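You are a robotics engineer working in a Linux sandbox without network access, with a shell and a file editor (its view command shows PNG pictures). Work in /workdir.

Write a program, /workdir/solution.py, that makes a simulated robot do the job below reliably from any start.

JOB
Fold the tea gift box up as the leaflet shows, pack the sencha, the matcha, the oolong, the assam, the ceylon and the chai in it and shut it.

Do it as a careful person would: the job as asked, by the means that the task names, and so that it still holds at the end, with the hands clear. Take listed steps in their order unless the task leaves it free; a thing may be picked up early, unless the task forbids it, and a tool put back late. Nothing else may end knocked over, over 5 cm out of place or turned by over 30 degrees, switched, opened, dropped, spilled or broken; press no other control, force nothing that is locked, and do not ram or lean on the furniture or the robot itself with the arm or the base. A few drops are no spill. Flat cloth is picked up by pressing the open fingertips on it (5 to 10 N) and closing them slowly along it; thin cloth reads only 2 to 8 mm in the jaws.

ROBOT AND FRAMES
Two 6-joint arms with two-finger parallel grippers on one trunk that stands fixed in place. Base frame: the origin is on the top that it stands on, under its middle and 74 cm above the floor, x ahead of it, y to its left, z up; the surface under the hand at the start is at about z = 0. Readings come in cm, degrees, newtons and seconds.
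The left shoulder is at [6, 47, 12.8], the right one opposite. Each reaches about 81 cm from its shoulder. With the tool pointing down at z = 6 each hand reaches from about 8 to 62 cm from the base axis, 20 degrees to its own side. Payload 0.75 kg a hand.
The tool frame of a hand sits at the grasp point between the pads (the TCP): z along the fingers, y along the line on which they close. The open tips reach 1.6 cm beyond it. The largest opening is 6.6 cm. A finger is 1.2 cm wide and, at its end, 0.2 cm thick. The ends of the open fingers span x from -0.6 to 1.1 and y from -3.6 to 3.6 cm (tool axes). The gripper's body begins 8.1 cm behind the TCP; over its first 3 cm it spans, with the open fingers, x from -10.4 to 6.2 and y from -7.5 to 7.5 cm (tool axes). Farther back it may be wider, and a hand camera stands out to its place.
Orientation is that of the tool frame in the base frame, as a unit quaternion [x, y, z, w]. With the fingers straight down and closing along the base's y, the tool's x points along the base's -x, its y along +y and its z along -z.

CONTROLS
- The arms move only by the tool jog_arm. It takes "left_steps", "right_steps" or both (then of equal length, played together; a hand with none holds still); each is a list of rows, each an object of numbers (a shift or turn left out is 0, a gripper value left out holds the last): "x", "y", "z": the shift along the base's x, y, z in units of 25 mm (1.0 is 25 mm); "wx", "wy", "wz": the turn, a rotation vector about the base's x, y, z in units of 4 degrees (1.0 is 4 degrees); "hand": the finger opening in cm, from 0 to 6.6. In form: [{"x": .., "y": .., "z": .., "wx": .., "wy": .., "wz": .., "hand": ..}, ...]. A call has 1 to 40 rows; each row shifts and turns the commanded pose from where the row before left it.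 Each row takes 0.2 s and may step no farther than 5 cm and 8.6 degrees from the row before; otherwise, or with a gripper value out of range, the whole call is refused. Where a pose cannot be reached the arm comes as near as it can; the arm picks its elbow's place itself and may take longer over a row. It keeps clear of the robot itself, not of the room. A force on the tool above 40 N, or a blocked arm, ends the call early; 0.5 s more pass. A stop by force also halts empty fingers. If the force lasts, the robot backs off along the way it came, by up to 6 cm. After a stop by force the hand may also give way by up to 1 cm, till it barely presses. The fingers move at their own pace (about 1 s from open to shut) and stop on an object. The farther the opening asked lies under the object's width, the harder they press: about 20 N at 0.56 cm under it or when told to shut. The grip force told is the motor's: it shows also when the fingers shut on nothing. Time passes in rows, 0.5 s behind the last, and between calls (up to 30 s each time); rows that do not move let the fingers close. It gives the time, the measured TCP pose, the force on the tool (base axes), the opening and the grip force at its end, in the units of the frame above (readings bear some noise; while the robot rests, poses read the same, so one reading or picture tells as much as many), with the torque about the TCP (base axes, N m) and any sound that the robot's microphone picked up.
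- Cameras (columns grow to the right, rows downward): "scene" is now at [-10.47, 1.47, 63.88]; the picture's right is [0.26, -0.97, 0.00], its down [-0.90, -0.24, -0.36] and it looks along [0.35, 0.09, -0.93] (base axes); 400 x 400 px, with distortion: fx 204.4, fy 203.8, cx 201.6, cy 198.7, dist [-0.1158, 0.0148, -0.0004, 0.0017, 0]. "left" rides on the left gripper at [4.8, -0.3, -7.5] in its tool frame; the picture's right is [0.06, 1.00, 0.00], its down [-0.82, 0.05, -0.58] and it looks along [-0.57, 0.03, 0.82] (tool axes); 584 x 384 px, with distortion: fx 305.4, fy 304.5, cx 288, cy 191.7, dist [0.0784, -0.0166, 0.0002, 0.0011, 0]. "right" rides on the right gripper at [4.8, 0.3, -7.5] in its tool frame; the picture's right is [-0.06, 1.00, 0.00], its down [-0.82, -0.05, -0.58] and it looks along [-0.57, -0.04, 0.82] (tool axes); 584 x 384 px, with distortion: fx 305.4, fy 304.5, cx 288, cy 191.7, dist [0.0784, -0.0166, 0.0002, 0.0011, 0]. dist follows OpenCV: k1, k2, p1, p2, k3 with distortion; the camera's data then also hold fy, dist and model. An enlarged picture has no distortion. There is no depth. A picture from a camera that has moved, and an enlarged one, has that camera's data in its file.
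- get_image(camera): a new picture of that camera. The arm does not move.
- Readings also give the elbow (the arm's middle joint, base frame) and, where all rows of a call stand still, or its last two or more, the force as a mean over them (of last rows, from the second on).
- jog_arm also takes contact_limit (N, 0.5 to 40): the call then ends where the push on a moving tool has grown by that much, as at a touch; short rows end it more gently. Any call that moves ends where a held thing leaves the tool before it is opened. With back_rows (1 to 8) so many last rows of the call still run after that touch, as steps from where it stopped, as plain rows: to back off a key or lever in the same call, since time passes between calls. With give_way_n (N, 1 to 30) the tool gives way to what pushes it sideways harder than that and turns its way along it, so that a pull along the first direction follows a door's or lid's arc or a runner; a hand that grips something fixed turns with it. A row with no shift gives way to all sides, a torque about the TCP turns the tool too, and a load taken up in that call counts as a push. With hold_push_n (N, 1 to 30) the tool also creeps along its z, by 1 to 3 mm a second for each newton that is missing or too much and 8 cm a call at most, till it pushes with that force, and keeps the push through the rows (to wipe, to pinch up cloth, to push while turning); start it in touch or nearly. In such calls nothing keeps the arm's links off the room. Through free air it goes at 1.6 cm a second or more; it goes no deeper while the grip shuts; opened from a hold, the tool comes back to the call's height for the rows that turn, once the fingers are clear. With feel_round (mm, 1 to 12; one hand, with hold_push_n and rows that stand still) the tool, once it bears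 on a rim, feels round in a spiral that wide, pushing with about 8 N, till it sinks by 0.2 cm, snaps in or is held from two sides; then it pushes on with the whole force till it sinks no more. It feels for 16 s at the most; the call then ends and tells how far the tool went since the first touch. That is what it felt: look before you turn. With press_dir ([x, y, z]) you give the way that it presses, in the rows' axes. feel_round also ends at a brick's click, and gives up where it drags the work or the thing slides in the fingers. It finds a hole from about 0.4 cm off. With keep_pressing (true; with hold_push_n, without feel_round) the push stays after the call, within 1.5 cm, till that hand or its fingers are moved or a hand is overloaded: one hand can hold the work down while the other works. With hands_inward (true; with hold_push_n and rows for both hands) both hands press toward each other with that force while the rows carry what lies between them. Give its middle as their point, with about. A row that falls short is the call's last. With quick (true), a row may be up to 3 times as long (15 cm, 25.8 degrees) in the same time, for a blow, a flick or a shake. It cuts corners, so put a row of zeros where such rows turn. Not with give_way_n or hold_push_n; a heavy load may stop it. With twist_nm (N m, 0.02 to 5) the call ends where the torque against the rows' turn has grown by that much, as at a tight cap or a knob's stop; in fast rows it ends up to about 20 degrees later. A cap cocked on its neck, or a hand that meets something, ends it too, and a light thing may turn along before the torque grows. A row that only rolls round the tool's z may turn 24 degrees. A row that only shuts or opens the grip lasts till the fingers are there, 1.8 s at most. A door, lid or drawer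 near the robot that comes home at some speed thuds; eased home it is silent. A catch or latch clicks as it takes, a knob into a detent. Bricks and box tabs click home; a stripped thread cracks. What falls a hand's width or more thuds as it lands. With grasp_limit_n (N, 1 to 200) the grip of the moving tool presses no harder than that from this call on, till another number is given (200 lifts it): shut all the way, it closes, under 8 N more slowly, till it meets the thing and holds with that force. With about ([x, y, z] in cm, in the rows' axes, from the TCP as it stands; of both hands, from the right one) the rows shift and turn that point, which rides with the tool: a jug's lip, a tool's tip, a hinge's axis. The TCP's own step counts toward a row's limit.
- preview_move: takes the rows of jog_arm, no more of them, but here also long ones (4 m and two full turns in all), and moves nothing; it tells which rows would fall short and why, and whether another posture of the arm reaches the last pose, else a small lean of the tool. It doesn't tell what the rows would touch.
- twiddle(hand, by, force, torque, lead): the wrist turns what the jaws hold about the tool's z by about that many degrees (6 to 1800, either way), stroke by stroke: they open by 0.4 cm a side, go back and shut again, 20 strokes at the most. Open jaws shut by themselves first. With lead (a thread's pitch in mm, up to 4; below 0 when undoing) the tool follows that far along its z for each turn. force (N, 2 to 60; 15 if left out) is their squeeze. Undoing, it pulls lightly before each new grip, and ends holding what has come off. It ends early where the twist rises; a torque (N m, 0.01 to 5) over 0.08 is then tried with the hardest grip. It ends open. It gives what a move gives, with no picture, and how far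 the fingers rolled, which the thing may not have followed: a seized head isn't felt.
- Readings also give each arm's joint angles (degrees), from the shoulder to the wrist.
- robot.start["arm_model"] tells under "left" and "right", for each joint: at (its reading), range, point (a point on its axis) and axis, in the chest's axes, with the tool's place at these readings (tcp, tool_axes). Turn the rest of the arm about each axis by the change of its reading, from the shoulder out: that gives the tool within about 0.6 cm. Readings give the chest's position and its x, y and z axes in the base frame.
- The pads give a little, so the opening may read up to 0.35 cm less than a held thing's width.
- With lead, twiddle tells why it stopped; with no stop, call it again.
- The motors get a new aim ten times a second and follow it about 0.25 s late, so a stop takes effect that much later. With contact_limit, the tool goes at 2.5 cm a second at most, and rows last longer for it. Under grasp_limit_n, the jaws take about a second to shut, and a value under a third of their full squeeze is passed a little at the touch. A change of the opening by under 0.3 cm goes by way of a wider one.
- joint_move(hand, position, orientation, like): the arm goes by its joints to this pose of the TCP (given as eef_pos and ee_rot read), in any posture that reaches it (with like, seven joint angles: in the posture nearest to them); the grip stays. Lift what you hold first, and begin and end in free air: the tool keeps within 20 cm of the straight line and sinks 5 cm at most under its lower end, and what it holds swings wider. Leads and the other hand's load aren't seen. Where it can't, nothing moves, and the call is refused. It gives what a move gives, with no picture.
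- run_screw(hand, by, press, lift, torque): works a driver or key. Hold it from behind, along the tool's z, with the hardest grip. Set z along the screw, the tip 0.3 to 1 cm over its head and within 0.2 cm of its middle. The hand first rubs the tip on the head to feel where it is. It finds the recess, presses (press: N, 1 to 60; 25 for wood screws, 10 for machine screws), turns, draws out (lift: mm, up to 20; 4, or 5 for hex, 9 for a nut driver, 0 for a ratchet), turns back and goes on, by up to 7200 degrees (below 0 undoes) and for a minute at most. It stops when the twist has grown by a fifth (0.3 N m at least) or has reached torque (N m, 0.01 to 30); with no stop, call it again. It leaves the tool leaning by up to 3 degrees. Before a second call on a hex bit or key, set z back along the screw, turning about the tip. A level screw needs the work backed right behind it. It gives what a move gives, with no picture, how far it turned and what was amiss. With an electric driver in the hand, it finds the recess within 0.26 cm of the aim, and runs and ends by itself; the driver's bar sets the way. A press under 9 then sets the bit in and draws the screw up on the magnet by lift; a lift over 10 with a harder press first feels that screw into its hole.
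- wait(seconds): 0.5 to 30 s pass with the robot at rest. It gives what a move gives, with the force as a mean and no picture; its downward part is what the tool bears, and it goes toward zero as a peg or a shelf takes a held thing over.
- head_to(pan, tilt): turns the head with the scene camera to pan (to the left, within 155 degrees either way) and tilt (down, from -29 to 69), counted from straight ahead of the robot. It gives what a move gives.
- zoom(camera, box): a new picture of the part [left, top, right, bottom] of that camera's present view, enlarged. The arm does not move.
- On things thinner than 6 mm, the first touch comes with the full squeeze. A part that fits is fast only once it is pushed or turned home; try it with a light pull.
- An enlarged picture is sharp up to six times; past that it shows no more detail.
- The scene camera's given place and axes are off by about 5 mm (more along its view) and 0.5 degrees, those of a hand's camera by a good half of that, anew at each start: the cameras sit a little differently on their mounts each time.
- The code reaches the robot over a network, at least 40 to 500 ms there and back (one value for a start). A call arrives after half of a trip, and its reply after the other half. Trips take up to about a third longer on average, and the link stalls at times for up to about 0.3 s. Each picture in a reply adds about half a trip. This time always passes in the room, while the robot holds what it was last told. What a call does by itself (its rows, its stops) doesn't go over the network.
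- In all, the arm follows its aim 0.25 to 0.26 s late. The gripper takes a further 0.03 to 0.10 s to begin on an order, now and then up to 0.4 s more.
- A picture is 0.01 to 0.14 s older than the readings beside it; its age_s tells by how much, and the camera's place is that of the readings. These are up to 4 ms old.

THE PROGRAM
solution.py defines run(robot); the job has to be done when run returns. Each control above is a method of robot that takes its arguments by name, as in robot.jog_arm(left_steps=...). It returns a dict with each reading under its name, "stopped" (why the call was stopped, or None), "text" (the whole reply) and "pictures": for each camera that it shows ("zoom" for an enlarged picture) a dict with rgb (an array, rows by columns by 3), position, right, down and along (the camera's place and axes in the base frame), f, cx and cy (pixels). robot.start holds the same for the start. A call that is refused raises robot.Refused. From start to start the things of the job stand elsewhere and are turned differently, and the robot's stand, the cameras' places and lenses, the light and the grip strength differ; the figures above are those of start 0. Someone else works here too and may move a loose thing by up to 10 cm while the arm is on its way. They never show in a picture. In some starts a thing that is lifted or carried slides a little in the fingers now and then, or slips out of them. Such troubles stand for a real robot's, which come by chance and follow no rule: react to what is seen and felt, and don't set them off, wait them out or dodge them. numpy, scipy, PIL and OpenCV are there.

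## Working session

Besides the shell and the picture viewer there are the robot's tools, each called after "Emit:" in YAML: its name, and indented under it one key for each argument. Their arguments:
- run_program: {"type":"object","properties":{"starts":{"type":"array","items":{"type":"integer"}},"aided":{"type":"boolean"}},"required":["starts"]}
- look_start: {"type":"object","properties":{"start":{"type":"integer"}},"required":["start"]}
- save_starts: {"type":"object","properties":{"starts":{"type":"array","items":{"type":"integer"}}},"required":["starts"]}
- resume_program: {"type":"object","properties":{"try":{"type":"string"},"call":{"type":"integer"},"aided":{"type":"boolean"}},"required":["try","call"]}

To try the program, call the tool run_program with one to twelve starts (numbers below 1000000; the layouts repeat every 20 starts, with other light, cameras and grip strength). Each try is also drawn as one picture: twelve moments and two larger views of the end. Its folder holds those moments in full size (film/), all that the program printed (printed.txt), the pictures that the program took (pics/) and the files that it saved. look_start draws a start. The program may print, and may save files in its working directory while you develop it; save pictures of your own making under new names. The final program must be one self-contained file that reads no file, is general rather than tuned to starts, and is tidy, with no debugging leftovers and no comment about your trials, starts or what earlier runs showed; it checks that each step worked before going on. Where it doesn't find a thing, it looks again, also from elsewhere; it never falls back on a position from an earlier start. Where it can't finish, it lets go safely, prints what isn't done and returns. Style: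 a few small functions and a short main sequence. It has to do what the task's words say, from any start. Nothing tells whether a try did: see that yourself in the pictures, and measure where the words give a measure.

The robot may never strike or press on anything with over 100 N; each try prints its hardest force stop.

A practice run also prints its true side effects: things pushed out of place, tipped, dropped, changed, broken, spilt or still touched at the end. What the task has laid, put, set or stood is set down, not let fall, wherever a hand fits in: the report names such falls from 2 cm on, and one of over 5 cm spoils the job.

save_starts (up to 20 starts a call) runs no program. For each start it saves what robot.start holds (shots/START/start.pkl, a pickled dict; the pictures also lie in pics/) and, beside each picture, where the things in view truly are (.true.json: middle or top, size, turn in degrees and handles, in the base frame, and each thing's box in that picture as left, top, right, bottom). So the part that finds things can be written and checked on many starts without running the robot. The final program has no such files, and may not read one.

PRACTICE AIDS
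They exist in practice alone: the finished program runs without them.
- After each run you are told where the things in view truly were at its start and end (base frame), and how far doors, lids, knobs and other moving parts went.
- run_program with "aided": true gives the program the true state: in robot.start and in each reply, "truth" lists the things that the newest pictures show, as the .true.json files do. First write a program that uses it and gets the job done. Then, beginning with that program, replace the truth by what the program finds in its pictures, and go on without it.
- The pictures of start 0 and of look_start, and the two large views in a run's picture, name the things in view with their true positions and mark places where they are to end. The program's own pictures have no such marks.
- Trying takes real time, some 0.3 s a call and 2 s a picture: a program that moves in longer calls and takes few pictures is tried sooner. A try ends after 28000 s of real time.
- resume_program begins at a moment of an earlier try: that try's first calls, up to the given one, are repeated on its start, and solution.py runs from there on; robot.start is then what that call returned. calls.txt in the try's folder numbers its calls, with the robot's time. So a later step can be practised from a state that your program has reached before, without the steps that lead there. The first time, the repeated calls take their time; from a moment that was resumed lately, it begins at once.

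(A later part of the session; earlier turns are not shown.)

Emit:
run_program:
  starts: [20,21,22,23,24,25,26,28,32,33,35,38]
  aided: true

```text
start 20: the program ran to its end; ended at 640 s after 350 calls; force stops 0; side effects: assam was let fall 3 cm into its place; picture: runs/075_start20/film.png
truly, at the start (base frame, cm): tea gift box middle [16.6, 12.4, 0.2], turned -92.0 degrees; sencha middle [3.8, 29.4, 1.0], turned -82.0 degrees; tea gift box inside top [16.7, 12.4, 0.3], turned -92.0 degrees; matcha middle [5.5, -12.2, 1.0], turned -81.0 degrees; oolong middle [11.9, 30.7, 1.0], turned -87.0 degrees; assam middle [12.4, -15.6, 1.0], turned -68.0 degrees; ceylon middle [22.6, 30.3, 1.0], turned -87.0 degrees; chai middle [21.3, -9.7, 1.0], turned -67.0 degrees; tea gift box right back ear middle [25.1, 1.7, 0.2], turned to 0.0 degrees (shut 90.0, open 0.0); tea gift box right lid wing middle [33.9, 2.4, 0.2], turned to 0.0 degrees (shut 90.0, open 0.0); tea gift box back wall middle [25.5, 12.1, 0.2], turned to 0.0 degrees (shut 90.0, open 0.0); tea gift box right side middle [16.2, 1.9, 0.2], turned to -0.0 degrees (shut 90.0, open 0.0); tea gift box lid middle [33.9, 11.8, 0.2], turned to 0.0 degrees (shut 90.0, open 0.0); tea gift box lid flap middle [41.8, 11.6, 0.2], turned to -0.1 degrees (shut 90.0, open 0.0); box leaflet middle [52.7, 11.2, 13.4], turned -92.0 degrees; orange t-shirt middle [41.0, 52.3, 2.2], its own corners (two of the hem, then the upper outer ends) [[38.7, 57.3, 0.3], [41.6, 51.9, 0.2], [34.8, 49.1, 0.1], [52.5, 56.7, 0.2]], the middle of its top edge [44.5, 47.8, 0.2], 22% lying open
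truly, at the end (base frame, cm): tea gift box middle [13.2, 10.1, 0.2], turned -95.0 degrees; sencha middle [11.7, 14.6, 1.3], turned -52.0 degrees; tea gift box inside top [13.3, 10.1, 0.3], turned -95.0 degrees; matcha middle [10.7, 5.9, 1.3], turned -80.0 degrees; oolong middle [16.4, 14.3, 1.3], turned -129.0 degrees; assam middle [2.8, -5.3, 1.9], turned 29.0 degrees; ceylon middle [22.6, 30.3, 1.0], turned -87.0 degrees; chai middle [21.3, -9.7, 1.0], turned -67.0 degrees; tea gift box left lid wing middle [30.5, 16.3, 4.6], turned to 92.2 degrees (shut 90.0, open 0.0); tea gift box left side middle [13.9, 18.3, 2.4], turned to 89.0 degrees (shut 90.0, open 0.0); tea gift box left back ear middle [19.8, 15.2, 2.4], turned to 92.7 degrees (shut 90.0, open 0.0); orange t-shirt middle [41.0, 52.3, 2.2], its own corners (two of the hem, then the upper outer ends) [[38.7, 57.3, 0.3], [41.6, 51.9, 0.2], [34.8, 49.1, 0.1], [52.5, 56.7, 0.2]], the middle of its top edge [44.5, 47.8, 0.2], 22% lying open; tea gift box right lid wing middle [29.3, 1.3, 4.6], turned to 97.2 degrees (shut 90.0, open 0.0); tea gift box back wall middle [22.0, 9.4, 0.8], turned to 15.3 degrees (shut 90.0, open 0.0); tea gift box lid middle [30.1, 8.7, 2.9], turned to -0.3 degrees (shut 90.0, open 0.0); tea gift box lid flap middle [36.3, 8.2, 6.3], turned to 65.3 degrees (shut 90.0, open 0.0)
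truly, parts that move: tea gift box right back ear turns from 90 (shut) to 0 (open) degrees: 0 at the start, -14.5 to 95.1 on the way, 93 at the end; tea gift box right lid wing turns from 90 (shut) to 0 (open) degrees: 0 at the start, 0 to 172 on the way, 97.2 at the end; tea gift box back wall turns from 90 (shut) to 0 (open) degrees: 0 at the start, -3.7 to 38.3 on the way, 15.3 at the end; tea gift box right side turns from 90 (shut) to 0 (open) degrees: -0 at the start, -0 to 141.4 on the way, 89 at the end; tea gift box lid turns from 90 (shut) to 0 (open) degrees: 0 at the start, -0.4 to 8.2 on the way, -0.3 at the end; tea gift box lid flap turns from 90 (shut) to 0 (open) degrees: -0.1 at the start, -0.1 to 118 on the way, 65.3 at the end; tea gift box left side turns from 90 (shut) to 0 (open) degrees: -0 at the start, -0 to 151.2 on the way, 89 at the end; tea gift box left front ear turns from 90 (shut) to 0 (open) degrees: -0 at the start, -46.3 to 115.7 on the way, 89.6 at the end

start 21: the program ran to its end; ended at 643 s after 286 calls; force stops 0; side effects: none; picture: runs/075_start21/film.png
truly, at the start (base frame, cm): tea gift box middle [16.7, 9.0, 0.2], turned -87.0 degrees; sencha middle [6.4, 29.3, 1.0], turned -135.0 degrees; tea gift box inside top [16.9, 9.0, 0.3], turned -87.0 degrees; matcha middle [4.8, -11.7, 1.0], turned -106.0 degrees; oolong middle [15.0, 28.7, 1.0], turned -110.0 degrees; assam middle [11.3, -13.6, 1.0], turned -99.0 degrees; ceylon middle [24.8, 28.7, 1.0], turned -88.0 degrees; chai middle [21.3, -14.9, 1.0], turned -101.0 degrees; tea gift box left back ear middle [25.0, 19.9, 0.2], turned to 0.0 degrees (shut 90.0, open 0.0); tea gift box left lid wing middle [33.8, 19.3, 0.2], turned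 to 0.0 degrees (shut 90.0, open 0.0); orange t-shirt middle [41.0, 52.3, 2.2], its own corners (two of the hem, then the upper outer ends) [[38.7, 57.3, 0.3], [41.6, 51.9, 0.2], [34.8, 49.1, 0.1], [52.5, 56.7, 0.2]], the middle of its top edge [44.5, 47.8, 0.2], 22% lying open; tea gift box left side middle [16.1, 19.4, 0.2], turned to -0.0 degrees (shut 90.0, open 0.0); tea gift box lid middle [34.0, 9.9, 0.2], turned to 0.0 degrees (shut 90.0, open 0.0); tea gift box back wall middle [25.6, 9.5, 0.2], turned to 0.0 degrees (shut 90.0, open 0.0); tea gift box left front ear middle [7.0, 18.9, 0.2], turned to -0.0 degrees (shut 90.0, open 0.0); box leaflet middle [52.8, 10.9, 13.4], turned -87.0 degrees
truly, at the end (base frame, cm): tea gift box middle [14.3, 10.2, 0.2], turned -100.0 degrees; tea gift box inside top [14.5, 10.2, 0.3], turned -100.0 degrees; tea gift box left side middle [15.7, 18.2, 2.4], turned to 89.4 degrees (shut 90.0, open 0.0); tea gift box left lid wing middle [16.1, 17.7, 2.8], turned to 89.0 degrees (shut 90.0, open 0.0); tea gift box left back ear middle [21.5, 14.6, 2.4], turned to 89.4 degrees (shut 90.0, open 0.0); orange t-shirt middle [41.0, 52.3, 2.2], its own corners (two of the hem, then the upper outer ends) [[38.7, 57.3, 0.3], [41.6, 51.9, 0.2], [34.8, 49.1, 0.1], [52.5, 56.7, 0.2]], the middle of its top edge [44.5, 47.8, 0.2], 22% lying open; tea gift box back wall middle [20.9, 9.0, 2.4], turned to 88.3 degrees (shut 90.0, open 0.0); tea gift box lid middle [14.9, 10.1, 4.4], turned to 93.7 degrees (shut 90.0, open 0.0); tea gift box right back ear middle [19.6, 3.6, 2.4], turned to 89.4 degrees (shut 90.0, open 0.0); tea gift box wall top middle [8.1, 11.3, 4.7], turned to 87.3 degrees (shut 90.0, open 0.0); tea gift box lid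 flap middle [8.8, 11.1, 2.4], turned to 86.1 degrees (shut 90.0, open 0.0); tea gift box inner wall middle [8.4, 11.2, 2.5], turned to 91.7 degrees (shut 90.0, open 0.0); tea gift box right side middle [12.9, 2.1, 2.4], turned to 89.4 degrees (shut 90.0, open 0.0); tea gift box front wall middle [7.7, 11.3, 2.4], turned to 89.3 degrees (shut 90.0, open 0.0); tea gift box right lid wing middle [13.4, 2.7, 2.8], turned to 96.6 degrees (shut 90.0, open 0.0); box leaflet middle [52.0, 12.3, 13.3], turned -90.0 degrees
truly, parts that move: tea gift box left back ear turns from 90 (shut) to 0 (open) degrees: 0 at the start, -40.5 to 92.6 on the way, 89.4 at the end; tea gift box left lid wing turns from 90 (shut) to 0 (open) degrees: 0 at the start, 0 to 161.2 on the way, 89 at the end; tea gift box left side turns from 90 (shut) to 0 (open) degrees: -0 at the start, -0 to 149.8 on the way, 89.4 at the end; tea gift box lid turns from 90 (shut) to 0 (open) degrees: 0 at the start, -0.5 to 93.7 on the way, 93.7 at the end; tea gift box back wall turns from 90 (shut) to 0 (open) degrees: 0 at the start, -2.2 to 90.6 on the way, 88.3 at the end; tea gift box left front ear turns from 90 (shut) to 0 (open) degrees: -0 at the start, -40.6 to 115 on the way, 89.6 at the end; tea gift box right side turns from 90 (shut) to 0 (open) degrees: -0 at the start, -0 to 139.8 on the way, 89.4 at the end; tea gift box right front ear turns from 90 (shut) to 0 (open) degrees: -0 at the start, -11.1 to 105.1 on the way, 89.6 at the end

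start 22: the program ran to its end; ended at 484 s after 195 calls; force stops 0; side effects: gift tin1 was dropped, not set down; sencha was let fall 6 cm into its place; picture: runs/075_start22/film.png
truly, at the start (base frame, cm): tea gift box middle [16.7, 5.4, 0.2], turned -91.0 degrees; sencha middle [5.3, 26.4, 1.0], turned -97.0 degrees; tea gift box inside top [16.8, 5.4, 0.3], turned -91.0 degrees; matcha middle [4.4, -10.5, 1.0], turned -111.0 degrees; oolong middle [12.0, 27.4, 1.0], turned -90.0 degrees; assam middle [10.9, -14.1, 1.0], turned -83.0 degrees; ceylon middle [23.8, 27.2, 1.0], turned -76.0 degrees; chai middle [21.9, -13.2, 1.0], turned -77.0 degrees; tea gift box right back ear middle [25.3, -5.2, 0.2], turned to 0.0 degrees (shut 90.0, open 0.0); tea gift box right lid wing middle [34.1, -4.4, 0.2], turned to 0.0 degrees (shut 90.0, open 0.0); tea gift box back wall middle [25.6, 5.2, 0.2], turned to 0.0 degrees (shut 90.0, open 0.0); tea gift box lid middle [34.0, 5.0, 0.2], turned to 0.0 degrees (shut 90.0, open 0.0); tea gift box right side middle [16.5, -5.0, 0.2], turned to -0.0 degrees (shut 90.0, open 0.0); tea gift box lid flap middle [41.9, 4.9, 0.2], turned to -0.1 degrees (shut 90.0, open 0.0); tea gift box left lid wing middle [34.5, 14.4, 0.2], turned to 0.0 degrees (shut 90.0, open 0.0); tea gift box left back ear middle [25.8, 15.6, 0.2], turned to 0.0 degrees (shut 90.0, open 0.0)
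truly, at the end (base frame, cm): tea gift box middle [12.8, 7.7, 0.2], turned -92.0 degrees; sencha middle [6.1, 34.0, 1.0], turned -63.0 degrees; tea gift box inside top [13.0, 7.7, 0.3], turned -92.0 degrees; matcha middle [0.4, -7.7, 1.0], turned -113.0 degrees; oolong middle [11.6, 27.9, 1.0], turned -92.0 degrees; assam middle [10.9, -14.1, 1.0], turned -83.0 degrees; ceylon middle [23.8, 27.2, 1.0], turned -76.0 degrees; chai middle [21.9, -13.2, 1.0], turned -77.0 degrees; tea gift box right front ear middle [6.3, 2.6, 2.5], turned to 89.6 degrees (shut 90.0, open 0.0); tea gift box right side middle [12.5, -0.5, 2.4], turned to 88.9 degrees (shut 90.0, open 0.0); tea gift box front wall middle [6.1, 7.9, 2.4], turned to 89.4 degrees (shut 90.0, open 0.0); tea gift box wall top middle [6.4, 7.9, 4.7], turned to 85.5 degrees (shut 90.0, open 0.0); tea gift box right back ear middle [18.8, 1.9, 2.4], turned to 93.1 degrees (shut 90.0, open 0.0); tea gift box left lid wing middle [29.7, 14.8, 5.0], turned to 90.8 degrees (shut 90.0, open 0.0); tea gift box back wall middle [21.6, 7.4, 0.8], turned to 17.0 degrees (shut 90.0, open 0.0); tea gift box left side middle [13.1, 15.9, 2.4], turned to 89.2 degrees (shut 90.0, open 0.0)
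truly, parts that move: tea gift box right back ear turns from 90 (shut) to 0 (open) degrees: 0 at the start, -20.4 to 94.8 on the way, 93.1 at the end; tea gift box right lid wing turns from 90 (shut) to 0 (open) degrees: 0 at the start, 0 to 163.3 on the way, 91.1 at the end; tea gift box back wall turns from 90 (shut) to 0 (open) degrees: 0 at the start, -3.4 to 38.8 on the way, 17 at the end; tea gift box lid turns from 90 (shut) to 0 (open) degrees: 0 at the start, -0.4 to 10.8 on the way, -0 at the end; tea gift box right side turns from 90 (shut) to 0 (open) degrees: -0 at the start, -0 to 143.5 on the way, 88.9 at the end; tea gift box lid flap turns from 90 (shut) to 0 (open) degrees: -0.1 at the start, -0.1 to 118.3 on the way, 65.7 at the end; tea gift box left lid wing turns from 90 (shut) to 0 (open) degrees: 0 at the start, 0 to 163 on the way, 90.8 at the end; tea gift box left back ear turns from 90 (shut) to 0 (open) degrees: 0 at the start, -29.1 to 94.2 on the way, 92.9 at the end

start 23: the program ran to its end; ended at 476 s after 195 calls; force stops 0; side effects: none; picture: runs/075_start23/film.png
truly, at the start (base frame, cm): tea gift box middle [16.7, 10.5, 0.2], turned -98.0 degrees; sencha middle [2.3, 25.8, 1.0], turned -123.0 degrees; tea gift box inside top [16.9, 10.5, 0.3], turned -98.0 degrees; matcha middle [7.5, -11.5, 1.0], turned -82.0 degrees; oolong middle [14.7, 29.8, 1.0], turned -76.0 degrees; assam middle [13.6, -12.5, 1.0], turned -77.0 degrees; ceylon middle [22.4, 29.1, 1.0], turned -108.0 degrees; chai middle [23.2, -11.6, 1.0], turned -100.0 degrees; orange t-shirt middle [41.0, 52.3, 2.2], its own corners (two of the hem, then the upper outer ends) [[38.7, 57.3, 0.3], [41.6, 51.9, 0.2], [34.8, 49.1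, 0.1], [52.5, 56.7, 0.2]], the middle of its top edge [44.5, 47.8, 0.2], 22% lying open; tea gift box left back ear middle [27.0, 19.6, 0.2], turned to 0.0 degrees (shut 90.0, open 0.0); tea gift box left lid wing middle [35.5, 17.3, 0.2], turned to 0.0 degrees (shut 90.0, open 0.0); tea gift box left side middle [18.2, 20.8, 0.2], turned to -0.0 degrees (shut 90.0, open 0.0); tea gift box back wall middle [25.5, 9.3, 0.2], turned to 0.0 degrees (shut 90.0, open 0.0); tea gift box lid middle [33.9, 8.1, 0.2], turned to 0.0 degrees (shut 90.0, open 0.0); tea gift box left front ear middle [9.1, 22.1, 0.2], turned to -0.0 degrees (shut 90.0, open 0.0); box leaflet middle [52.5, 5.4, 13.4], turned -98.0 degrees
truly, at the end (base frame, cm): tea gift box middle [12.9, 8.6, 0.2], turned -91.0 degrees; sencha middle [6.1, 35.0, 1.0], turned -130.0 degrees; tea gift box inside top [13.0, 8.6, 0.3], turned -91.0 degrees; matcha middle [-0.8, -6.3, 1.0], turned -77.0 degrees; oolong middle [14.7, 29.8, 1.0], turned -76.0 degrees; assam middle [13.6, -12.5, 1.0], turned -77.0 degrees; ceylon middle [22.4, 29.1, 1.0], turned -108.0 degrees; chai middle [23.2, -11.6, 1.0], turned -100.0 degrees; tea gift box right side middle [12.6, 0.4, 2.4], turned to 89.0 degrees (shut 90.0, open 0.0); tea gift box front wall middle [6.2, 8.8, 2.4], turned to 89.3 degrees (shut 90.0, open 0.0); tea gift box wall top middle [6.5, 8.8, 4.7], turned to 86.4 degrees (shut 90.0, open 0.0); tea gift box right back ear middle [18.9, 2.8, 2.4], turned to 92.9 degrees (shut 90.0, open 0.0); tea gift box left lid wing middle [29.7, 15.7, 4.8], turned to 95.6 degrees (shut 90.0, open 0.0); tea gift box back wall middle [21.7, 8.4, 0.8], turned to 16.5 degrees (shut 90.0, open 0.0); tea gift box left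 side middle [13.1, 16.8, 2.4], turned to 89.1 degrees (shut 90.0, open 0.0); orange t-shirt middle [41.0, 52.3, 2.2], its own corners (two of the hem, then the upper outer ends) [[38.7, 57.3, 0.3], [41.6, 51.9, 0.2], [34.8, 49.1, 0.1], [52.5, 56.7, 0.2]], the middle of its top edge [44.5, 47.8, 0.2], 22% lying open
truly, parts that move: tea gift box left back ear turns from 90 (shut) to 0 (open) degrees: 0 at the start, -28 to 92.7 on the way, 91.4 at the end; tea gift box left lid wing turns from 90 (shut) to 0 (open) degrees: 0 at the start, 0 to 170.4 on the way, 95.6 at the end; tea gift box left side turns from 90 (shut) to 0 (open) degrees: -0 at the start, -0 to 146.7 on the way, 89.1 at the end; tea gift box back wall turns from 90 (shut) to 0 (open) degrees: 0 at the start, -1.7 to 39.2 on the way, 16.5 at the end; tea gift box lid turns from 90 (shut) to 0 (open) degrees: 0 at the start, -0.4 to 9 on the way, -0 at the end; tea gift box left front ear turns from 90 (shut) to 0 (open) degrees: -0 at the start, -27.9 to 114.3 on the way, 89.6 at the end; tea gift box right side turns from 90 (shut) to 0 (open) degrees: -0 at the start, -0 to 142.5 on the way, 89 at the end; tea gift box right front ear turns from 90 (shut) to 0 (open) degrees: -0 at the start, -17.5 to 104.8 on the way, 89.6 at the end

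start 24: the program ran to its end; ended at 627 s after 301 calls; force stops 0; side effects: none; picture: runs/075_start24/film.png
truly, at the start (base frame, cm): tea gift box middle [17.0, 12.6, 0.2], turned -99.0 degrees; sencha middle [3.3, 30.6, 1.0], turned -120.0 degrees; tea gift box inside top [17.2, 12.6, 0.3], turned -99.0 degrees; matcha middle [4.3, -11.2, 1.0], turned -93.0 degrees; oolong middle [14.0, 30.2, 1.0], turned -107.0 degrees; assam middle [11.0, -11.3, 1.0], turned -81.0 degrees; ceylon middle [22.3, 29.3, 1.0], turned -107.0 degrees; chai middle [19.3, -9.5, 1.0], turned -67.0 degrees; tea gift box left back ear middle [27.4, 21.5, 0.2], turned to 0.0 degrees (shut 90.0, open 0.0); tea gift box left lid wing middle [35.9, 19.1, 0.2], turned to 0.0 degrees (shut 90.0, open 0.0); tea gift box left side middle [18.7, 22.9, 0.2], turned to -0.0 degrees (shut 90.0, open 0.0); orange t-shirt middle [41.0, 52.3, 2.2], its own corners (two of the hem, then the upper outer ends) [[38.7, 57.3, 0.3], [41.6, 51.9, 0.2], [34.8, 49.1, 0.1], [52.5, 56.7, 0.2]], the middle of its top edge [44.5, 47.8, 0.2], 22% lying open; tea gift box back wall middle [25.8, 11.2, 0.2], turned to 0.0 degrees (shut 90.0, open 0.0); tea gift box left front ear middle [9.6, 24.4, 0.2], turned to -0.0 degrees (shut 90.0, open 0.0); tea gift box lid middle [34.1, 9.8, 0.2], turned to 0.0 degrees (shut 90.0, open 0.0); box leaflet middle [52.7, 6.8, 13.4], turned -99.0 degrees
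truly, at the end (base frame, cm): tea gift box middle [13.7, 8.9, 0.2], turned -94.0 degrees; tea gift box inside top [13.9, 8.9, 0.3], turned -94.0 degrees; tea gift box left side middle [14.2, 17.0, 2.4], turned to 89.6 degrees (shut 90.0, open 0.0); tea gift box left lid wing middle [14.7, 16.4, 2.7], turned to 95.8 degrees (shut 90.0, open 0.0); orange t-shirt middle [41.0, 52.3, 2.2], its own corners (two of the hem, then the upper outer ends) [[38.7, 57.3, 0.3], [41.6, 51.9, 0.2], [34.8, 49.1, 0.1], [52.5, 56.7, 0.2]], the middle of its top edge [44.5, 47.8, 0.2], 22% lying open; tea gift box back wall middle [20.5, 8.5, 2.4], turned to 87.4 degrees (shut 90.0, open 0.0); tea gift box lid middle [14.4, 8.9, 4.4], turned to 94.8 degrees (shut 90.0, open 0.0); tea gift box right side middle [13.2, 0.7, 2.4], turned to 89.6 degrees (shut 90.0, open 0.0); tea gift box right back ear middle [19.7, 2.9, 2.4], turned to 89.6 degrees (shut 90.0, open 0.0); tea gift box right lid wing middle [13.8, 1.3, 2.7], turned to 92.7 degrees (shut 90.0, open 0.0); tea gift box wall top middle [7.4, 9.3, 4.7], turned to 86.2 degrees (shut 90.0, open 0.0); tea gift box lid flap middle [8.2, 9.2, 2.4], turned to 84.8 degrees (shut 90.0, open 0.0); tea gift box inner wall middle [7.8, 9.3, 2.5], turned to 92.9 degrees (shut 90.0, open 0.0); tea gift box front wall middle [7.1, 9.3, 2.4], turned to 89.4 degrees (shut 90.0, open 0.0); box leaflet middle [53.4, 7.7, 13.3], turned -98.0 degrees; teal shorts middle [16.4, 70.5, 1.8], its own corners (two of the hem, then the upper outer ends) [[10.8, 71.4, 0.1], [20.5, 72.1, 0.1], [27.8, 71.3, 0.2], [20.8, 67.9, 0.1]], the middle of its top edge [28.2, 65.2, 0.6], 41% lying open
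truly, parts that move: tea gift box left back ear turns from 90 (shut) to 0 (open) degrees: 0 at the start, -26.3 to 94.4 on the way, 89.4 at the end; tea gift box left lid wing turns from 90 (shut) to 0 (open) degrees: 0 at the start, 0 to 172 on the way, 95.8 at the end; tea gift box left side turns from 90 (shut) to 0 (open) degrees: -0 at the start, -0 to 145.7 on the way, 89.6 at the end; tea gift box back wall turns from 90 (shut) to 0 (open) degrees: 0 at the start, -2.3 to 90.6 on the way, 87.4 at the end; tea gift box left front ear turns from 90 (shut) to 0 (open) degrees: -0 at the start, -26.4 to 114.6 on the way, 89.6 at the end; tea gift box lid turns from 90 (shut) to 0 (open) degrees: 0 at the start, -1.8 to 94.8 on the way, 94.8 at the end; tea gift box right side turns from 90 (shut) to 0 (open) degrees: -0 at the start, -0 to 140.4 on the way, 89.6 at the end; tea gift box right front ear turns from 90 (shut) to 0 (open) degrees: -0 at the start, -12.5 to 104.4 on the way, 89.6 at the end

start 25: the program ran to its end; ended at 721 s after 332 calls; force stops 0; side effects: none; picture: runs/075_start25/film.png
truly, at the start (base frame, cm): tea gift box middle [16.5, 7.5, 0.2], turned -92.0 degrees; sencha middle [4.4, 29.5, 1.0], turned -81.0 degrees; tea gift box inside top [16.7, 7.5, 0.3], turned -92.0 degrees; matcha middle [6.1, -16.0, 1.0], turned -83.0 degrees; oolong middle [11.8, 29.3, 1.0], turned -83.0 degrees; assam middle [13.6, -16.3, 1.0], turned -69.0 degrees; ceylon middle [22.0, 29.3, 1.0], turned -86.0 degrees; chai middle [24.0, -9.5, 1.0], turned -85.0 degrees; orange t-shirt middle [41.0, 52.3, 2.2], its own corners (two of the hem, then the upper outer ends) [[38.7, 57.3, 0.3], [41.6, 51.9, 0.2], [34.8,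 49.1, 0.1], [52.5, 56.7, 0.2]], the middle of its top edge [44.5, 47.8, 0.2], 22% lying open; tea gift box left back ear middle [25.7, 17.5, 0.2], turned to 0.0 degrees (shut 90.0, open 0.0); tea gift box left lid wing middle [34.4, 16.2, 0.2], turned to 0.0 degrees (shut 90.0, open 0.0); tea gift box left side middle [16.9, 17.9, 0.2], turned to -0.0 degrees (shut 90.0, open 0.0); tea gift box left front ear middle [7.7, 18.2, 0.2], turned to -0.0 degrees (shut 90.0, open 0.0); tea gift box back wall middle [25.4, 7.1, 0.2], turned to 0.0 degrees (shut 90.0, open 0.0); tea gift box lid middle [33.8, 6.8, 0.2], turned to 0.0 degrees (shut 90.0, open 0.0)
truly, at the end (base frame, cm): tea gift box middle [13.6, 9.8, 0.2], turned -94.0 degrees; tea gift box inside top [13.8, 9.8, 0.3], turned -94.0 degrees; tea gift box left side middle [14.1, 18.0, 2.4], turned to 89.5 degrees (shut 90.0, open 0.0); tea gift box left lid wing middle [14.6, 17.3, 2.8], turned to 93.9 degrees (shut 90.0, open 0.0); tea gift box left back ear middle [20.3, 15.0, 2.4], turned to 89.4 degrees (shut 90.0, open 0.0); orange t-shirt middle [41.0, 52.3, 2.2], its own corners (two of the hem, then the upper outer ends) [[38.7, 57.3, 0.3], [41.6, 51.9, 0.2], [34.8, 49.1, 0.1], [52.5, 56.7, 0.2]], the middle of its top edge [44.5, 47.8, 0.2], 22% lying open; tea gift box back wall middle [20.4, 9.4, 2.4], turned to 87.3 degrees (shut 90.0, open 0.0); tea gift box lid middle [14.3, 9.8, 4.5], turned to 94.3 degrees (shut 90.0, open 0.0); tea gift box right side middle [13.1, 1.6, 2.4], turned to 89.5 degrees (shut 90.0, open 0.0); tea gift box right back ear middle [19.6, 3.8, 2.4], turned to 89.4 degrees (shut 90.0, open 0.0); tea gift box right lid wing middle [13.6, 2.2, 2.8], turned to 94.8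 degrees (shut 90.0, open 0.0); tea gift box wall top middle [7.3, 10.2, 4.7], turned to 85.9 degrees (shut 90.0, open 0.0); tea gift box lid flap middle [8.1, 10.1, 2.5], turned to 85.3 degrees (shut 90.0, open 0.0); tea gift box inner wall middle [7.7, 10.2, 2.5], turned to 93.2 degrees (shut 90.0, open 0.0); tea gift box front wall middle [6.9, 10.2, 2.4], turned to 89.4 degrees (shut 90.0, open 0.0); box leaflet middle [52.4, 8.1, 13.3], turned -94.0 degrees
truly, parts that move: tea gift box left back ear turns from 90 (shut) to 0 (open) degrees: 0 at the start, -26.9 to 93.7 on the way, 89.4 at the end; tea gift box left lid wing turns from 90 (shut) to 0 (open) degrees: 0 at the start, 0 to 168.2 on the way, 93.9 at the end; tea gift box left side turns from 90 (shut) to 0 (open) degrees: -0 at the start, -0 to 145.8 on the way, 89.5 at the end; tea gift box left front ear turns from 90 (shut) to 0 (open) degrees: -0 at the start, -26.6 to 114.9 on the way, 89.6 at the end; tea gift box back wall turns from 90 (shut) to 0 (open) degrees: 0 at the start, -1.9 to 90.6 on the way, 87.3 at the end; tea gift box lid turns from 90 (shut) to 0 (open) degrees: 0 at the start, -0.5 to 94.3 on the way, 94.3 at the end; tea gift box right side turns from 90 (shut) to 0 (open) degrees: -0 at the start, -0 to 139.9 on the way, 89.5 at the end; tea gift box right front ear turns from 90 (shut) to 0 (open) degrees: -0 at the start, -11.3 to 103.9 on the way, 89.6 at the end

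start 26: the program ran to its end; ended at 647 s after 338 calls; force stops 0; side effects: none; picture: runs/075_start26/film.png
truly, at the start (base frame, cm): tea gift box middle [16.9, 10.7, 0.2], turned -95.0 degrees; sencha middle [3.0, 26.8, 1.0], turned -63.0 degrees; tea gift box inside top [17.1, 10.7, 0.3], turned -95.0 degrees; matcha middle [3.5, -14.9, 1.0], turned -103.0 degrees; oolong middle [11.7, 28.1, 1.0], turned -81.0 degrees; assam middle [12.5, -12.1, 1.0], turned -74.0 degrees; ceylon middle [19.5, 28.7, 1.0], turned -100.0 degrees; chai middle [23.7, -11.3, 1.0], turned -108.0 degrees; tea gift box right back ear middle [24.8, -0.4, 0.2], turned to 0.0 degrees (shut 90.0, open 0.0); tea gift box right lid wing middle [33.6, -0.2, 0.2], turned to 0.0 degrees (shut 90.0, open 0.0); tea gift box back wall middle [25.8, 9.9, 0.2], turned to 0.0 degrees (shut 90.0, open 0.0); tea gift box lid middle [34.2, 9.2, 0.2], turned to 0.0 degrees (shut 90.0, open 0.0); tea gift box right side middle [16.0, 0.3, 0.2], turned to -0.0 degrees (shut 90.0, open 0.0); tea gift box lid flap middle [42.1, 8.5, 0.2], turned to -0.1 degrees (shut 90.0, open 0.0); box leaflet middle [52.9, 7.5, 13.4], turned -95.0 degrees; tea gift box left lid wing middle [35.3, 18.5, 0.2], turned to 0.0 degrees (shut 90.0, open 0.0)
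truly, at the end (base frame, cm): tea gift box middle [14.3, 9.8, 0.2], turned -97.0 degrees; tea gift box inside top [14.4, 9.7, 0.3], turned -97.0 degrees; tea gift box left side middle [15.3, 17.9, 2.4], turned to 89.7 degrees (shut 90.0, open 0.0); tea gift box left lid wing middle [15.7, 17.2, 2.8], turned to 94.2 degrees (shut 90.0, open 0.0); tea gift box left back ear middle [21.2, 14.5, 2.4], turned to 90.4 degrees (shut 90.0, open 0.0); orange t-shirt middle [41.0, 52.3, 2.2], its own corners (two of the hem, then the upper outer ends) [[38.7, 57.3, 0.3], [41.6, 51.9, 0.2], [34.8, 49.1, 0.1], [52.5, 56.7, 0.2]], the middle of its top edge [44.5, 47.8, 0.2], 22% lying open; tea gift box back wall middle [21.0, 8.9, 2.4], turned to 87.4 degrees (shut 90.0, open 0.0); tea gift box lid middle [15.0, 9.7, 4.5], turned to 94.3 degrees (shut 90.0, open 0.0); tea gift box wall top middle [8.0, 10.6, 4.7], turned to 86.3 degrees (shut 90.0, open 0.0); tea gift box lid flap middle [8.8, 10.5, 2.5], turned to 85.4 degrees (shut 90.0, open 0.0); tea gift box right back ear middle [19.8, 3.4, 2.4], turned to 90.3 degrees (shut 90.0, open 0.0); tea gift box inner wall middle [8.4, 10.5, 2.5], turned to 92.7 degrees (shut 90.0, open 0.0); tea gift box right side middle [13.3, 1.7, 2.4], turned to 89.7 degrees (shut 90.0, open 0.0); tea gift box front wall middle [7.6, 10.6, 2.4], turned to 89.4 degrees (shut 90.0, open 0.0); tea gift box right lid wing middle [13.8, 2.2, 2.8], turned to 95.3 degrees (shut 90.0, open 0.0); box leaflet middle [52.8, 8.1, 13.3], turned -96.0 degrees
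truly, parts that move: tea gift box right back ear turns from 90 (shut) to 0 (open) degrees: 0 at the start, -21.1 to 95.2 on the way, 90.3 at the end; tea gift box right lid wing turns from 90 (shut) to 0 (open) degrees: 0 at the start, 0 to 171.5 on the way, 95.3 at the end; tea gift box back wall turns from 90 (shut) to 0 (open) degrees: 0 at the start, -1.9 to 90.7 on the way, 87.4 at the end; tea gift box lid turns from 90 (shut) to 0 (open) degrees: 0 at the start, -0.5 to 94.3 on the way, 94.3 at the end; tea gift box right side turns from 90 (shut) to 0 (open) degrees: -0 at the start, -0 to 143.8 on the way, 89.7 at the end; tea gift box lid flap turns from 90 (shut) to 0 (open) degrees: -0.1 at the start, -0.1 to 118.3 on the way, 85.4 at the end; tea gift box left lid wing turns from 90 (shut) to 0 (open) degrees: 0 at the start, 0 to 169.4 on the way, 94.2 at the end; tea gift box left side turns from 90 (shut) to 0 (open) degrees: -0 at the start, -0 to 146.2 on the way, 89.7 at the end

start 28: the program ran to its end; ended at 707 s after 706 calls; force stops 0; side effects: none; picture: runs/075_start28/film.png
truly, at the start (base frame, cm): tea gift box middle [17.1, 5.5, 0.2], turned -86.0 degrees; sencha middle [2.6, 26.2, 1.0], turned -108.0 degrees; tea gift box inside top [17.2, 5.5, 0.3], turned -86.0 degrees; matcha middle [3.7, -11.7, 1.0], turned -113.0 degrees; oolong middle [10.8, 28.7, 1.0], turned -96.0 degrees; assam middle [14.5, -12.0, 1.0], turned -71.0 degrees; ceylon middle [19.0, 29.8, 1.0], turned -54.0 degrees; chai middle [21.1, -15.9, 1.0], turned -88.0 degrees; tea gift box back wall middle [26.0, 6.2, 0.2], turned to 0.0 degrees (shut 90.0, open 0.0); tea gift box right back ear middle [26.7, -4.2, 0.2], turned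 to 0.0 degrees (shut 90.0, open 0.0); tea gift box lid middle [34.3, 6.8, 0.2], turned to 0.0 degrees (shut 90.0, open 0.0); tea gift box right lid wing middle [35.3, -2.5, 0.2], turned to 0.0 degrees (shut 90.0, open 0.0); tea gift box right side middle [17.9, -4.9, 0.2], turned to -0.0 degrees (shut 90.0, open 0.0); tea gift box lid flap middle [42.3, 7.4, 0.2], turned to -0.1 degrees (shut 90.0, open 0.0); tea gift box left back ear middle [25.1, 16.5, 0.2], turned to 0.0 degrees (shut 90.0, open 0.0); tea gift box left lid wing middle [33.9, 16.2, 0.2], turned to 0.0 degrees (shut 90.0, open 0.0)
truly, at the end (base frame, cm): tea gift box middle [12.6, 9.7, 0.2], turned -94.0 degrees; sencha middle [5.5, 35.6, 1.0], turned -99.0 degrees; tea gift box inside top [12.8, 9.7, 0.3], turned -94.0 degrees; matcha middle [-0.7, -6.9, 1.0], turned -112.0 degrees; oolong middle [10.8, 28.7, 1.0], turned -96.0 degrees; assam middle [14.5, -12.0, 1.0], turned -71.0 degrees; ceylon middle [19.0, 29.8, 1.0], turned -54.0 degrees; chai middle [21.1, -15.9, 1.0], turned -88.0 degrees; tea gift box left lid wing middle [29.8, 16.1, 4.9], turned to 95.4 degrees (shut 90.0, open 0.0); tea gift box left side middle [13.2, 17.9, 2.4], turned to 89.3 degrees (shut 90.0, open 0.0); tea gift box left back ear middle [19.3, 14.9, 2.4], turned to 90.5 degrees (shut 90.0, open 0.0); orange t-shirt middle [41.0, 52.3, 2.2], its own corners (two of the hem, then the upper outer ends) [[38.7, 57.3, 0.3], [41.6, 51.9, 0.2], [34.8, 49.1, 0.1], [52.5, 56.7, 0.2]], the middle of its top edge [44.5, 47.8, 0.2], 22% lying open; tea gift box right lid wing middle [28.7, 1.1, 4.9], turned to 97.0 degrees (shut 90.0, open 0.0); tea gift box back wall middle [21.4, 9.1, 0.8], turned to 16.8 degrees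 (shut 90.0, open 0.0); tea gift box lid middle [29.5, 8.6, 3.2], turned to 0.0 degrees (shut 90.0, open 0.0); tea gift box lid flap middle [35.6, 8.1, 6.8], turned to 63.8 degrees (shut 90.0, open 0.0)
truly, parts that move: tea gift box back wall turns from 90 (shut) to 0 (open) degrees: 0 at the start, -2 to 38.7 on the way, 16.8 at the end; tea gift box right back ear turns from 90 (shut) to 0 (open) degrees: 0 at the start, -16.3 to 94.8 on the way, 93 at the end; tea gift box lid turns from 90 (shut) to 0 (open) degrees: 0 at the start, -0.4 to 9.3 on the way, 0 at the end; tea gift box right lid wing turns from 90 (shut) to 0 (open) degrees: 0 at the start, 0 to 172 on the way, 97 at the end; tea gift box right side turns from 90 (shut) to 0 (open) degrees: -0 at the start, -0 to 142 on the way, 88.9 at the end; tea gift box lid flap turns from 90 (shut) to 0 (open) degrees: -0.1 at the start, -0.1 to 114 on the way, 63.8 at the end; tea gift box left back ear turns from 90 (shut) to 0 (open) degrees: 0 at the start, -34.3 to 91.7 on the way, 90.5 at the end; tea gift box left lid wing turns from 90 (shut) to 0 (open) degrees: 0 at the start, 0 to 169.6 on the way, 95.4 at the end

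start 32: the program ran to its end; ended at 485 s after 189 calls; force stops 0; side effects: gift tin1 was dropped, not set down; sencha was let fall 6 cm into its place; picture: runs/075_start32/film.png
truly, at the start (base frame, cm): tea gift box middle [16.9, 8.3, 0.2], turned -96.0 degrees; sencha middle [6.3, 29.7, 1.0], turned -136.0 degrees; tea gift box inside top [17.0, 8.3, 0.3], turned -96.0 degrees; matcha middle [6.0, -10.7, 1.0], turned -81.0 degrees; oolong middle [14.6, 30.6, 1.0], turned -64.0 degrees; assam middle [14.4, -9.8, 1.0], turned -93.0 degrees; ceylon middle [20.7, 26.5, 1.0], turned -86.0 degrees; chai middle [22.0, -12.4, 1.0], turned -82.0 degrees; orange t-shirt middle [41.0, 52.3, 2.2], its own corners (two of the hem, then the upper outer ends) [[38.7, 57.3, 0.3], [41.6, 51.9, 0.2], [34.8, 49.1, 0.1], [52.5, 56.7, 0.2]], the middle of its top edge [44.5, 47.8, 0.2], 22% lying open; tea gift box left back ear middle [26.8, 17.6, 0.2], turned to 0.0 degrees (shut 90.0, open 0.0); tea gift box left lid wing middle [35.4, 15.6, 0.2], turned to 0.0 degrees (shut 90.0, open 0.0); tea gift box left side middle [18.0, 18.6, 0.2], turned to -0.0 degrees (shut 90.0, open 0.0); tea gift box left front ear middle [8.9, 19.7, 0.2], turned to -0.0 degrees (shut 90.0, open 0.0); tea gift box back wall middle [25.7, 7.3, 0.2], turned to 0.0 degrees (shut 90.0, open 0.0); tea gift box lid middle [34.1, 6.3, 0.2], turned to 0.0 degrees (shut 90.0, open 0.0); box leaflet middle [52.8, 4.2, 13.4], turned -96.0 degrees
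truly, at the end (base frame, cm): tea gift box middle [14.4, 9.5, 0.2], turned -94.0 degrees; sencha middle [7.1, 35.1, 1.0], turned -134.0 degrees; tea gift box inside top [14.6, 9.5, 0.3], turned -94.0 degrees; matcha middle [1.4, -6.7, 1.0], turned -80.0 degrees; oolong middle [14.6, 30.6, 1.0], turned -64.0 degrees; assam middle [14.4, -9.8, 1.0], turned -93.0 degrees; ceylon middle [20.7, 26.5, 1.0], turned -86.0 degrees; chai middle [22.0, -12.4, 1.0], turned -82.0 degrees; tea gift box right front ear middle [7.7, 4.7, 2.5], turned to 89.6 degrees (shut 90.0, open 0.0); tea gift box right side middle [13.8, 1.3, 2.4], turned to 89.0 degrees (shut 90.0, open 0.0); tea gift box front wall middle [7.7, 10.0, 2.4], turned to 89.3 degrees (shut 90.0, open 0.0); tea gift box wall top middle [8.1, 10.0, 4.7], turned to 87.0 degrees (shut 90.0, open 0.0); tea gift box right back ear middle [20.2, 3.4, 2.4], turned to 91.9 degrees (shut 90.0, open 0.0); tea gift box left lid wing middle [31.7, 15.7, 4.7], turned to 97.1 degrees (shut 90.0, open 0.0); tea gift box back wall middle [23.2, 8.8, 0.8], turned to 15.6 degrees (shut 90.0, open 0.0); orange t-shirt middle [41.0, 52.3, 2.2], its own corners (two of the hem, then the upper outer ends) [[38.7, 57.3, 0.3], [41.6, 51.9, 0.2], [34.8, 49.1, 0.1], [52.5, 56.7, 0.2]], the middle of its top edge [44.5, 47.8, 0.2], 22% lying open
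truly, parts that move: tea gift box left back ear turns from 90 (shut) to 0 (open) degrees: 0 at the start, -31.9 to 94.3 on the way, 92.9 at the end; tea gift box left lid wing turns from 90 (shut) to 0 (open) degrees: 0 at the start, 0 to 172 on the way, 97.1 at the end; tea gift box left side turns from 90 (shut) to 0 (open) degrees: -0 at the start, -0 to 147.8 on the way, 89 at the end; tea gift box left front ear turns from 90 (shut) to 0 (open) degrees: -0 at the start, -32 to 115.7 on the way, 89.6 at the end; tea gift box back wall turns from 90 (shut) to 0 (open) degrees: 0 at the start, -2.2 to 38 on the way, 15.6 at the end; tea gift box lid turns from 90 (shut) to 0 (open) degrees: 0 at the start, -0.6 to 8.1 on the way, 0 at the end; tea gift box right side turns from 90 (shut) to 0 (open) degrees: -0 at the start, -0 to 141.4 on the way, 89 at the end; tea gift box right front ear turns from 90 (shut) to 0 (open) degrees: -0 at the start, -14.4 to 103.7 on the way, 89.6 at the end

start 33: the program ran to its end; ended at 764 s after 295 calls; force stops 0; side effects: none; picture: runs/075_start33/film.png
truly, at the start (base frame, cm): tea gift box middle [16.5, 4.8, 0.2], turned -97.0 degrees; sencha middle [5.3, 27.4, 1.0], turned -110.0 degrees; tea gift box inside top [16.6, 4.8, 0.3], turned -97.0 degrees; matcha middle [2.6, -10.8, 1.0], turned -93.0 degrees; oolong middle [12.5, 29.1, 1.0], turned -69.0 degrees; assam middle [10.7, -16.1, 1.0], turned -100.0 degrees; ceylon middle [19.4, 29.3, 1.0], turned -93.0 degrees; chai middle [24.0, -14.8, 1.0], turned -103.0 degrees; tea gift box back wall middle [25.3, 3.8, 0.2], turned to 0.0 degrees (shut 90.0, open 0.0); tea gift box lid middle [33.7, 2.7, 0.2], turned to 0.0 degrees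 (shut 90.0, open 0.0); tea gift box right lid wing middle [32.8, -6.6, 0.2], turned to 0.0 degrees (shut 90.0, open 0.0); tea gift box right back ear middle [24.0, -6.5, 0.2], turned to 0.0 degrees (shut 90.0, open 0.0); tea gift box lid flap middle [41.5, 1.8, 0.2], turned to -0.1 degrees (shut 90.0, open 0.0); tea gift box left lid wing middle [35.1, 12.0, 0.2], turned to 0.0 degrees (shut 90.0, open 0.0); tea gift box right side middle [15.2, -5.5, 0.2], turned to -0.0 degrees (shut 90.0, open 0.0); tea gift box left back ear middle [26.5, 14.1, 0.2], turned to 0.0 degrees (shut 90.0, open 0.0)
truly, at the end (base frame, cm): tea gift box middle [13.8, 8.8, 0.2], turned -96.0 degrees; tea gift box inside top [13.9, 8.8, 0.3], turned -96.0 degrees; tea gift box left side middle [14.7, 16.9, 2.4], turned to 89.7 degrees (shut 90.0, open 0.0); tea gift box left lid wing middle [15.1, 16.3, 2.6], turned to 91.7 degrees (shut 90.0, open 0.0); tea gift box left back ear middle [20.7, 13.7, 2.4], turned to 89.4 degrees (shut 90.0, open 0.0); orange t-shirt middle [41.0, 52.4, 2.2], its own corners (two of the hem, then the upper outer ends) [[38.6, 57.4, 0.3], [41.6, 51.9, 0.2], [34.8, 49.1, 0.1], [52.5, 56.7, 0.2]], the middle of its top edge [44.5, 47.8, 0.2], 22% lying open; tea gift box back wall middle [20.5, 8.0, 2.4], turned to 88.1 degrees (shut 90.0, open 0.0); tea gift box lid middle [14.4, 8.7, 4.3], turned to 95.0 degrees (shut 90.0, open 0.0); tea gift box right back ear middle [19.4, 2.5, 2.4], turned to 90.5 degrees (shut 90.0, open 0.0); tea gift box right side middle [12.9, 0.7, 2.4], turned to 89.7 degrees (shut 90.0, open 0.0); tea gift box right lid wing middle [13.4, 1.2, 2.6], turned to 94.9 degrees (shut 90.0, open 0.0); tea gift box wall top middle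 [7.4, 9.5, 4.7], turned to 85.8 degrees (shut 90.0, open 0.0); tea gift box lid flap middle [8.3, 9.4, 2.2], turned to 84.7 degrees (shut 90.0, open 0.0); tea gift box inner wall middle [7.8, 9.4, 2.5], turned to 93.3 degrees (shut 90.0, open 0.0); tea gift box front wall middle [7.1, 9.5, 2.4], turned to 89.4 degrees (shut 90.0, open 0.0); teal shorts middle [16.3, 70.5, 1.8], its own corners (two of the hem, then the upper outer ends) [[10.8, 71.4, 0.1], [20.4, 72.1, 0.1], [27.8, 71.3, 0.2], [20.8, 67.9, 0.1]], the middle of its top edge [28.2, 65.2, 0.6], 41% lying open
truly, parts that move: tea gift box back wall turns from 90 (shut) to 0 (open) degrees: 0 at the start, -5.9 to 90.7 on the way, 88.1 at the end; tea gift box lid turns from 90 (shut) to 0 (open) degrees: 0 at the start, -0.5 to 95 on the way, 95 at the end; tea gift box right lid wing turns from 90 (shut) to 0 (open) degrees: 0 at the start, 0 to 169.7 on the way, 94.9 at the end; tea gift box right back ear turns from 90 (shut) to 0 (open) degrees: 0 at the start, -23.7 to 95.4 on the way, 90.5 at the end; tea gift box lid flap turns from 90 (shut) to 0 (open) degrees: -0.1 at the start, -0.1 to 114.2 on the way, 84.7 at the end; tea gift box left lid wing turns from 90 (shut) to 0 (open) degrees: 0 at the start, 0 to 163.5 on the way, 91.7 at the end; tea gift box right side turns from 90 (shut) to 0 (open) degrees: -0 at the start, -0 to 144.8 on the way, 89.7 at the end; tea gift box left back ear turns from 90 (shut) to 0 (open) degrees: 0 at the start, -27.9 to 94 on the way, 89.4 at the end

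start 35: the program ran to its end; ended at 695 s after 394 calls; force stops 0; side effects: none; picture: runs/075_start35/film.png
truly, at the start (base frame, cm): tea gift box middle [16.7, 6.9, 0.2], turned -81.0 degrees; sencha middle [6.7, 29.8, 1.0], turned -87.0 degrees; tea gift box inside top [16.9, 7.0, 0.3], turned -81.0 degrees; matcha middle [3.1, -14.5, 1.0], turned -75.0 degrees; oolong middle [12.9, 30.8, 1.0], turned -99.0 degrees; assam middle [14.2, -16.1, 1.0], turned -87.0 degrees; ceylon middle [23.2, 27.3, 1.0], turned -66.0 degrees; chai middle [23.3, -11.9, 1.0], turned -90.0 degrees; tea gift box right back ear middle [27.2, -1.9, 0.2], turned to 0.0 degrees (shut 90.0, open 0.0); tea gift box back wall middle [25.6, 8.4, 0.2], turned to 0.0 degrees (shut 90.0, open 0.0); tea gift box right lid wing middle [35.6, 0.5, 0.2], turned to 0.0 degrees (shut 90.0, open 0.0); tea gift box lid middle [33.9, 9.7, 0.2], turned to 0.0 degrees (shut 90.0, open 0.0); tea gift box right side middle [18.4, -3.3, 0.2], turned to -0.0 degrees (shut 90.0, open 0.0); tea gift box lid flap middle [41.7, 11.0, 0.2], turned to -0.1 degrees (shut 90.0, open 0.0); tea gift box left back ear middle [23.8, 18.6, 0.2], turned to 0.0 degrees (shut 90.0, open 0.0); tea gift box left lid wing middle [32.6, 19.0, 0.2], turned to 0.0 degrees (shut 90.0, open 0.0)
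truly, at the end (base frame, cm): tea gift box middle [12.8, 9.3, 0.2], turned -95.0 degrees; tea gift box inside top [12.9, 9.2, 0.3], turned -95.0 degrees; tea gift box left side middle [13.4, 17.4, 2.4], turned to 89.6 degrees (shut 90.0, open 0.0); tea gift box left lid wing middle [13.9, 16.7, 2.8], turned to 95.9 degrees (shut 90.0, open 0.0); orange t-shirt middle [41.0, 52.3, 2.2], its own corners (two of the hem, then the upper outer ends) [[38.7, 57.3, 0.3], [41.6, 51.9, 0.2], [34.8, 49.1, 0.1], [52.5, 56.7, 0.2]], the middle of its top edge [44.5, 47.8, 0.2], 22% lying open; tea gift box back wall middle [19.5, 8.7, 2.4], turned to 87.3 degrees (shut 90.0, open 0.0); tea gift box lid middle [13.5, 9.2, 4.5], turned to 94.4 degrees (shut 90.0, open 0.0); tea gift box right back ear middle [18.6, 3.1, 2.4], turned to 89.4 degrees (shut 90.0, open 0.0); tea gift box right side middle [12.1, 1.1, 2.4], turned to 89.6 degrees (shut 90.0, open 0.0); tea gift box right lid wing middle [12.6, 1.7, 2.8], turned to 96.4 degrees (shut 90.0, open 0.0); tea gift box wall top middle [6.4, 9.8, 4.7], turned to 87.2 degrees (shut 90.0, open 0.0); tea gift box lid flap middle [7.3, 9.7, 2.5], turned to 85.2 degrees (shut 90.0, open 0.0); tea gift box inner wall middle [6.8, 9.8, 2.5], turned to 91.9 degrees (shut 90.0, open 0.0); tea gift box front wall middle [6.1, 9.8, 2.4], turned to 89.4 degrees (shut 90.0, open 0.0); box leaflet middle [51.6, 13.1, 13.3], turned -84.0 degrees; teal shorts middle [16.4, 70.5, 1.8], its own corners (two of the hem, then the upper outer ends) [[10.8, 71.4, 0.1], [20.5, 72.1, 0.1], [27.8, 71.3, 0.2], [20.8, 67.9, 0.1]], the middle of its top edge [28.2, 65.2, 0.6], 41% lying open
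truly, parts that move: tea gift box right back ear turns from 90 (shut) to 0 (open) degrees: 0 at the start, -26.2 to 92.3 on the way, 89.4 at the end; tea gift box back wall turns from 90 (shut) to 0 (open) degrees: 0 at the start, -4 to 90.6 on the way, 87.3 at the end; tea gift box right lid wing turns from 90 (shut) to 0 (open) degrees: 0 at the start, 0 to 172 on the way, 96.4 at the end; tea gift box lid turns from 90 (shut) to 0 (open) degrees: 0 at the start, -0.5 to 94.4 on the way, 94.4 at the end; tea gift box right side turns from 90 (shut) to 0 (open) degrees: -0 at the start, -0 to 145.7 on the way, 89.6 at the end; tea gift box lid flap turns from 90 (shut) to 0 (open) degrees: -0.1 at the start, -0.1 to 119.8 on the way, 85.2 at the end; tea gift box left back ear turns from 90 (shut) to 0 (open) degrees: 0 at the start, -28.5 to 94.4 on the way, 89.4 at the end; tea gift box left lid wing turns from 90 (shut) to 0 (open) degrees: 0 at the start, 0 to 172 on the way, 95.9 at the end

start 38: the program ran to its end; ended at 639 s after 345 calls; force stops 1, the hardest at 40 N; side effects: none; picture: runs/075_start38/film.png
truly, at the start (base frame, cm): tea gift box middle [16.5, 8.5, 0.2], turned -96.0 degrees; sencha middle [3.8, 27.6, 1.0], turned -71.0 degrees; tea gift box inside top [16.6, 8.5, 0.3], turned -96.0 degrees; matcha middle [3.8, -13.7, 1.0], turned -103.0 degrees; oolong middle [15.2, 26.7, 1.0], turned -93.0 degrees; assam middle [14.8, -14.3, 1.0], turned -84.0 degrees; ceylon middle [21.3, 30.8, 1.0], turned -97.0 degrees; chai middle [22.7, -16.1, 1.0], turned -93.0 degrees; orange t-shirt middle [41.0, 52.3, 2.2], its own corners (two of the hem, then the upper outer ends) [[38.7, 57.3, 0.3], [41.6, 51.9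, 0.2], [34.8, 49.1, 0.1], [52.5, 56.7, 0.2]], the middle of its top edge [44.5, 47.8, 0.2], 22% lying open; tea gift box left back ear middle [26.4, 17.9, 0.2], turned to 0.0 degrees (shut 90.0, open 0.0); tea gift box left lid wing middle [35.0, 16.0, 0.2], turned to 0.0 degrees (shut 90.0, open 0.0); tea gift box left side middle [17.6, 18.9, 0.2], turned to -0.0 degrees (shut 90.0, open 0.0); teal shorts middle [16.4, 70.5, 1.8], its own corners (two of the hem, then the upper outer ends) [[10.8, 71.4, 0.1], [20.5, 72.1, 0.1], [27.8, 71.3, 0.2], [20.8, 67.9, 0.1]], the middle of its top edge [28.2, 65.2, 0.6], 41% lying open; tea gift box left front ear middle [8.4, 19.9, 0.2], turned to -0.0 degrees (shut 90.0, open 0.0)
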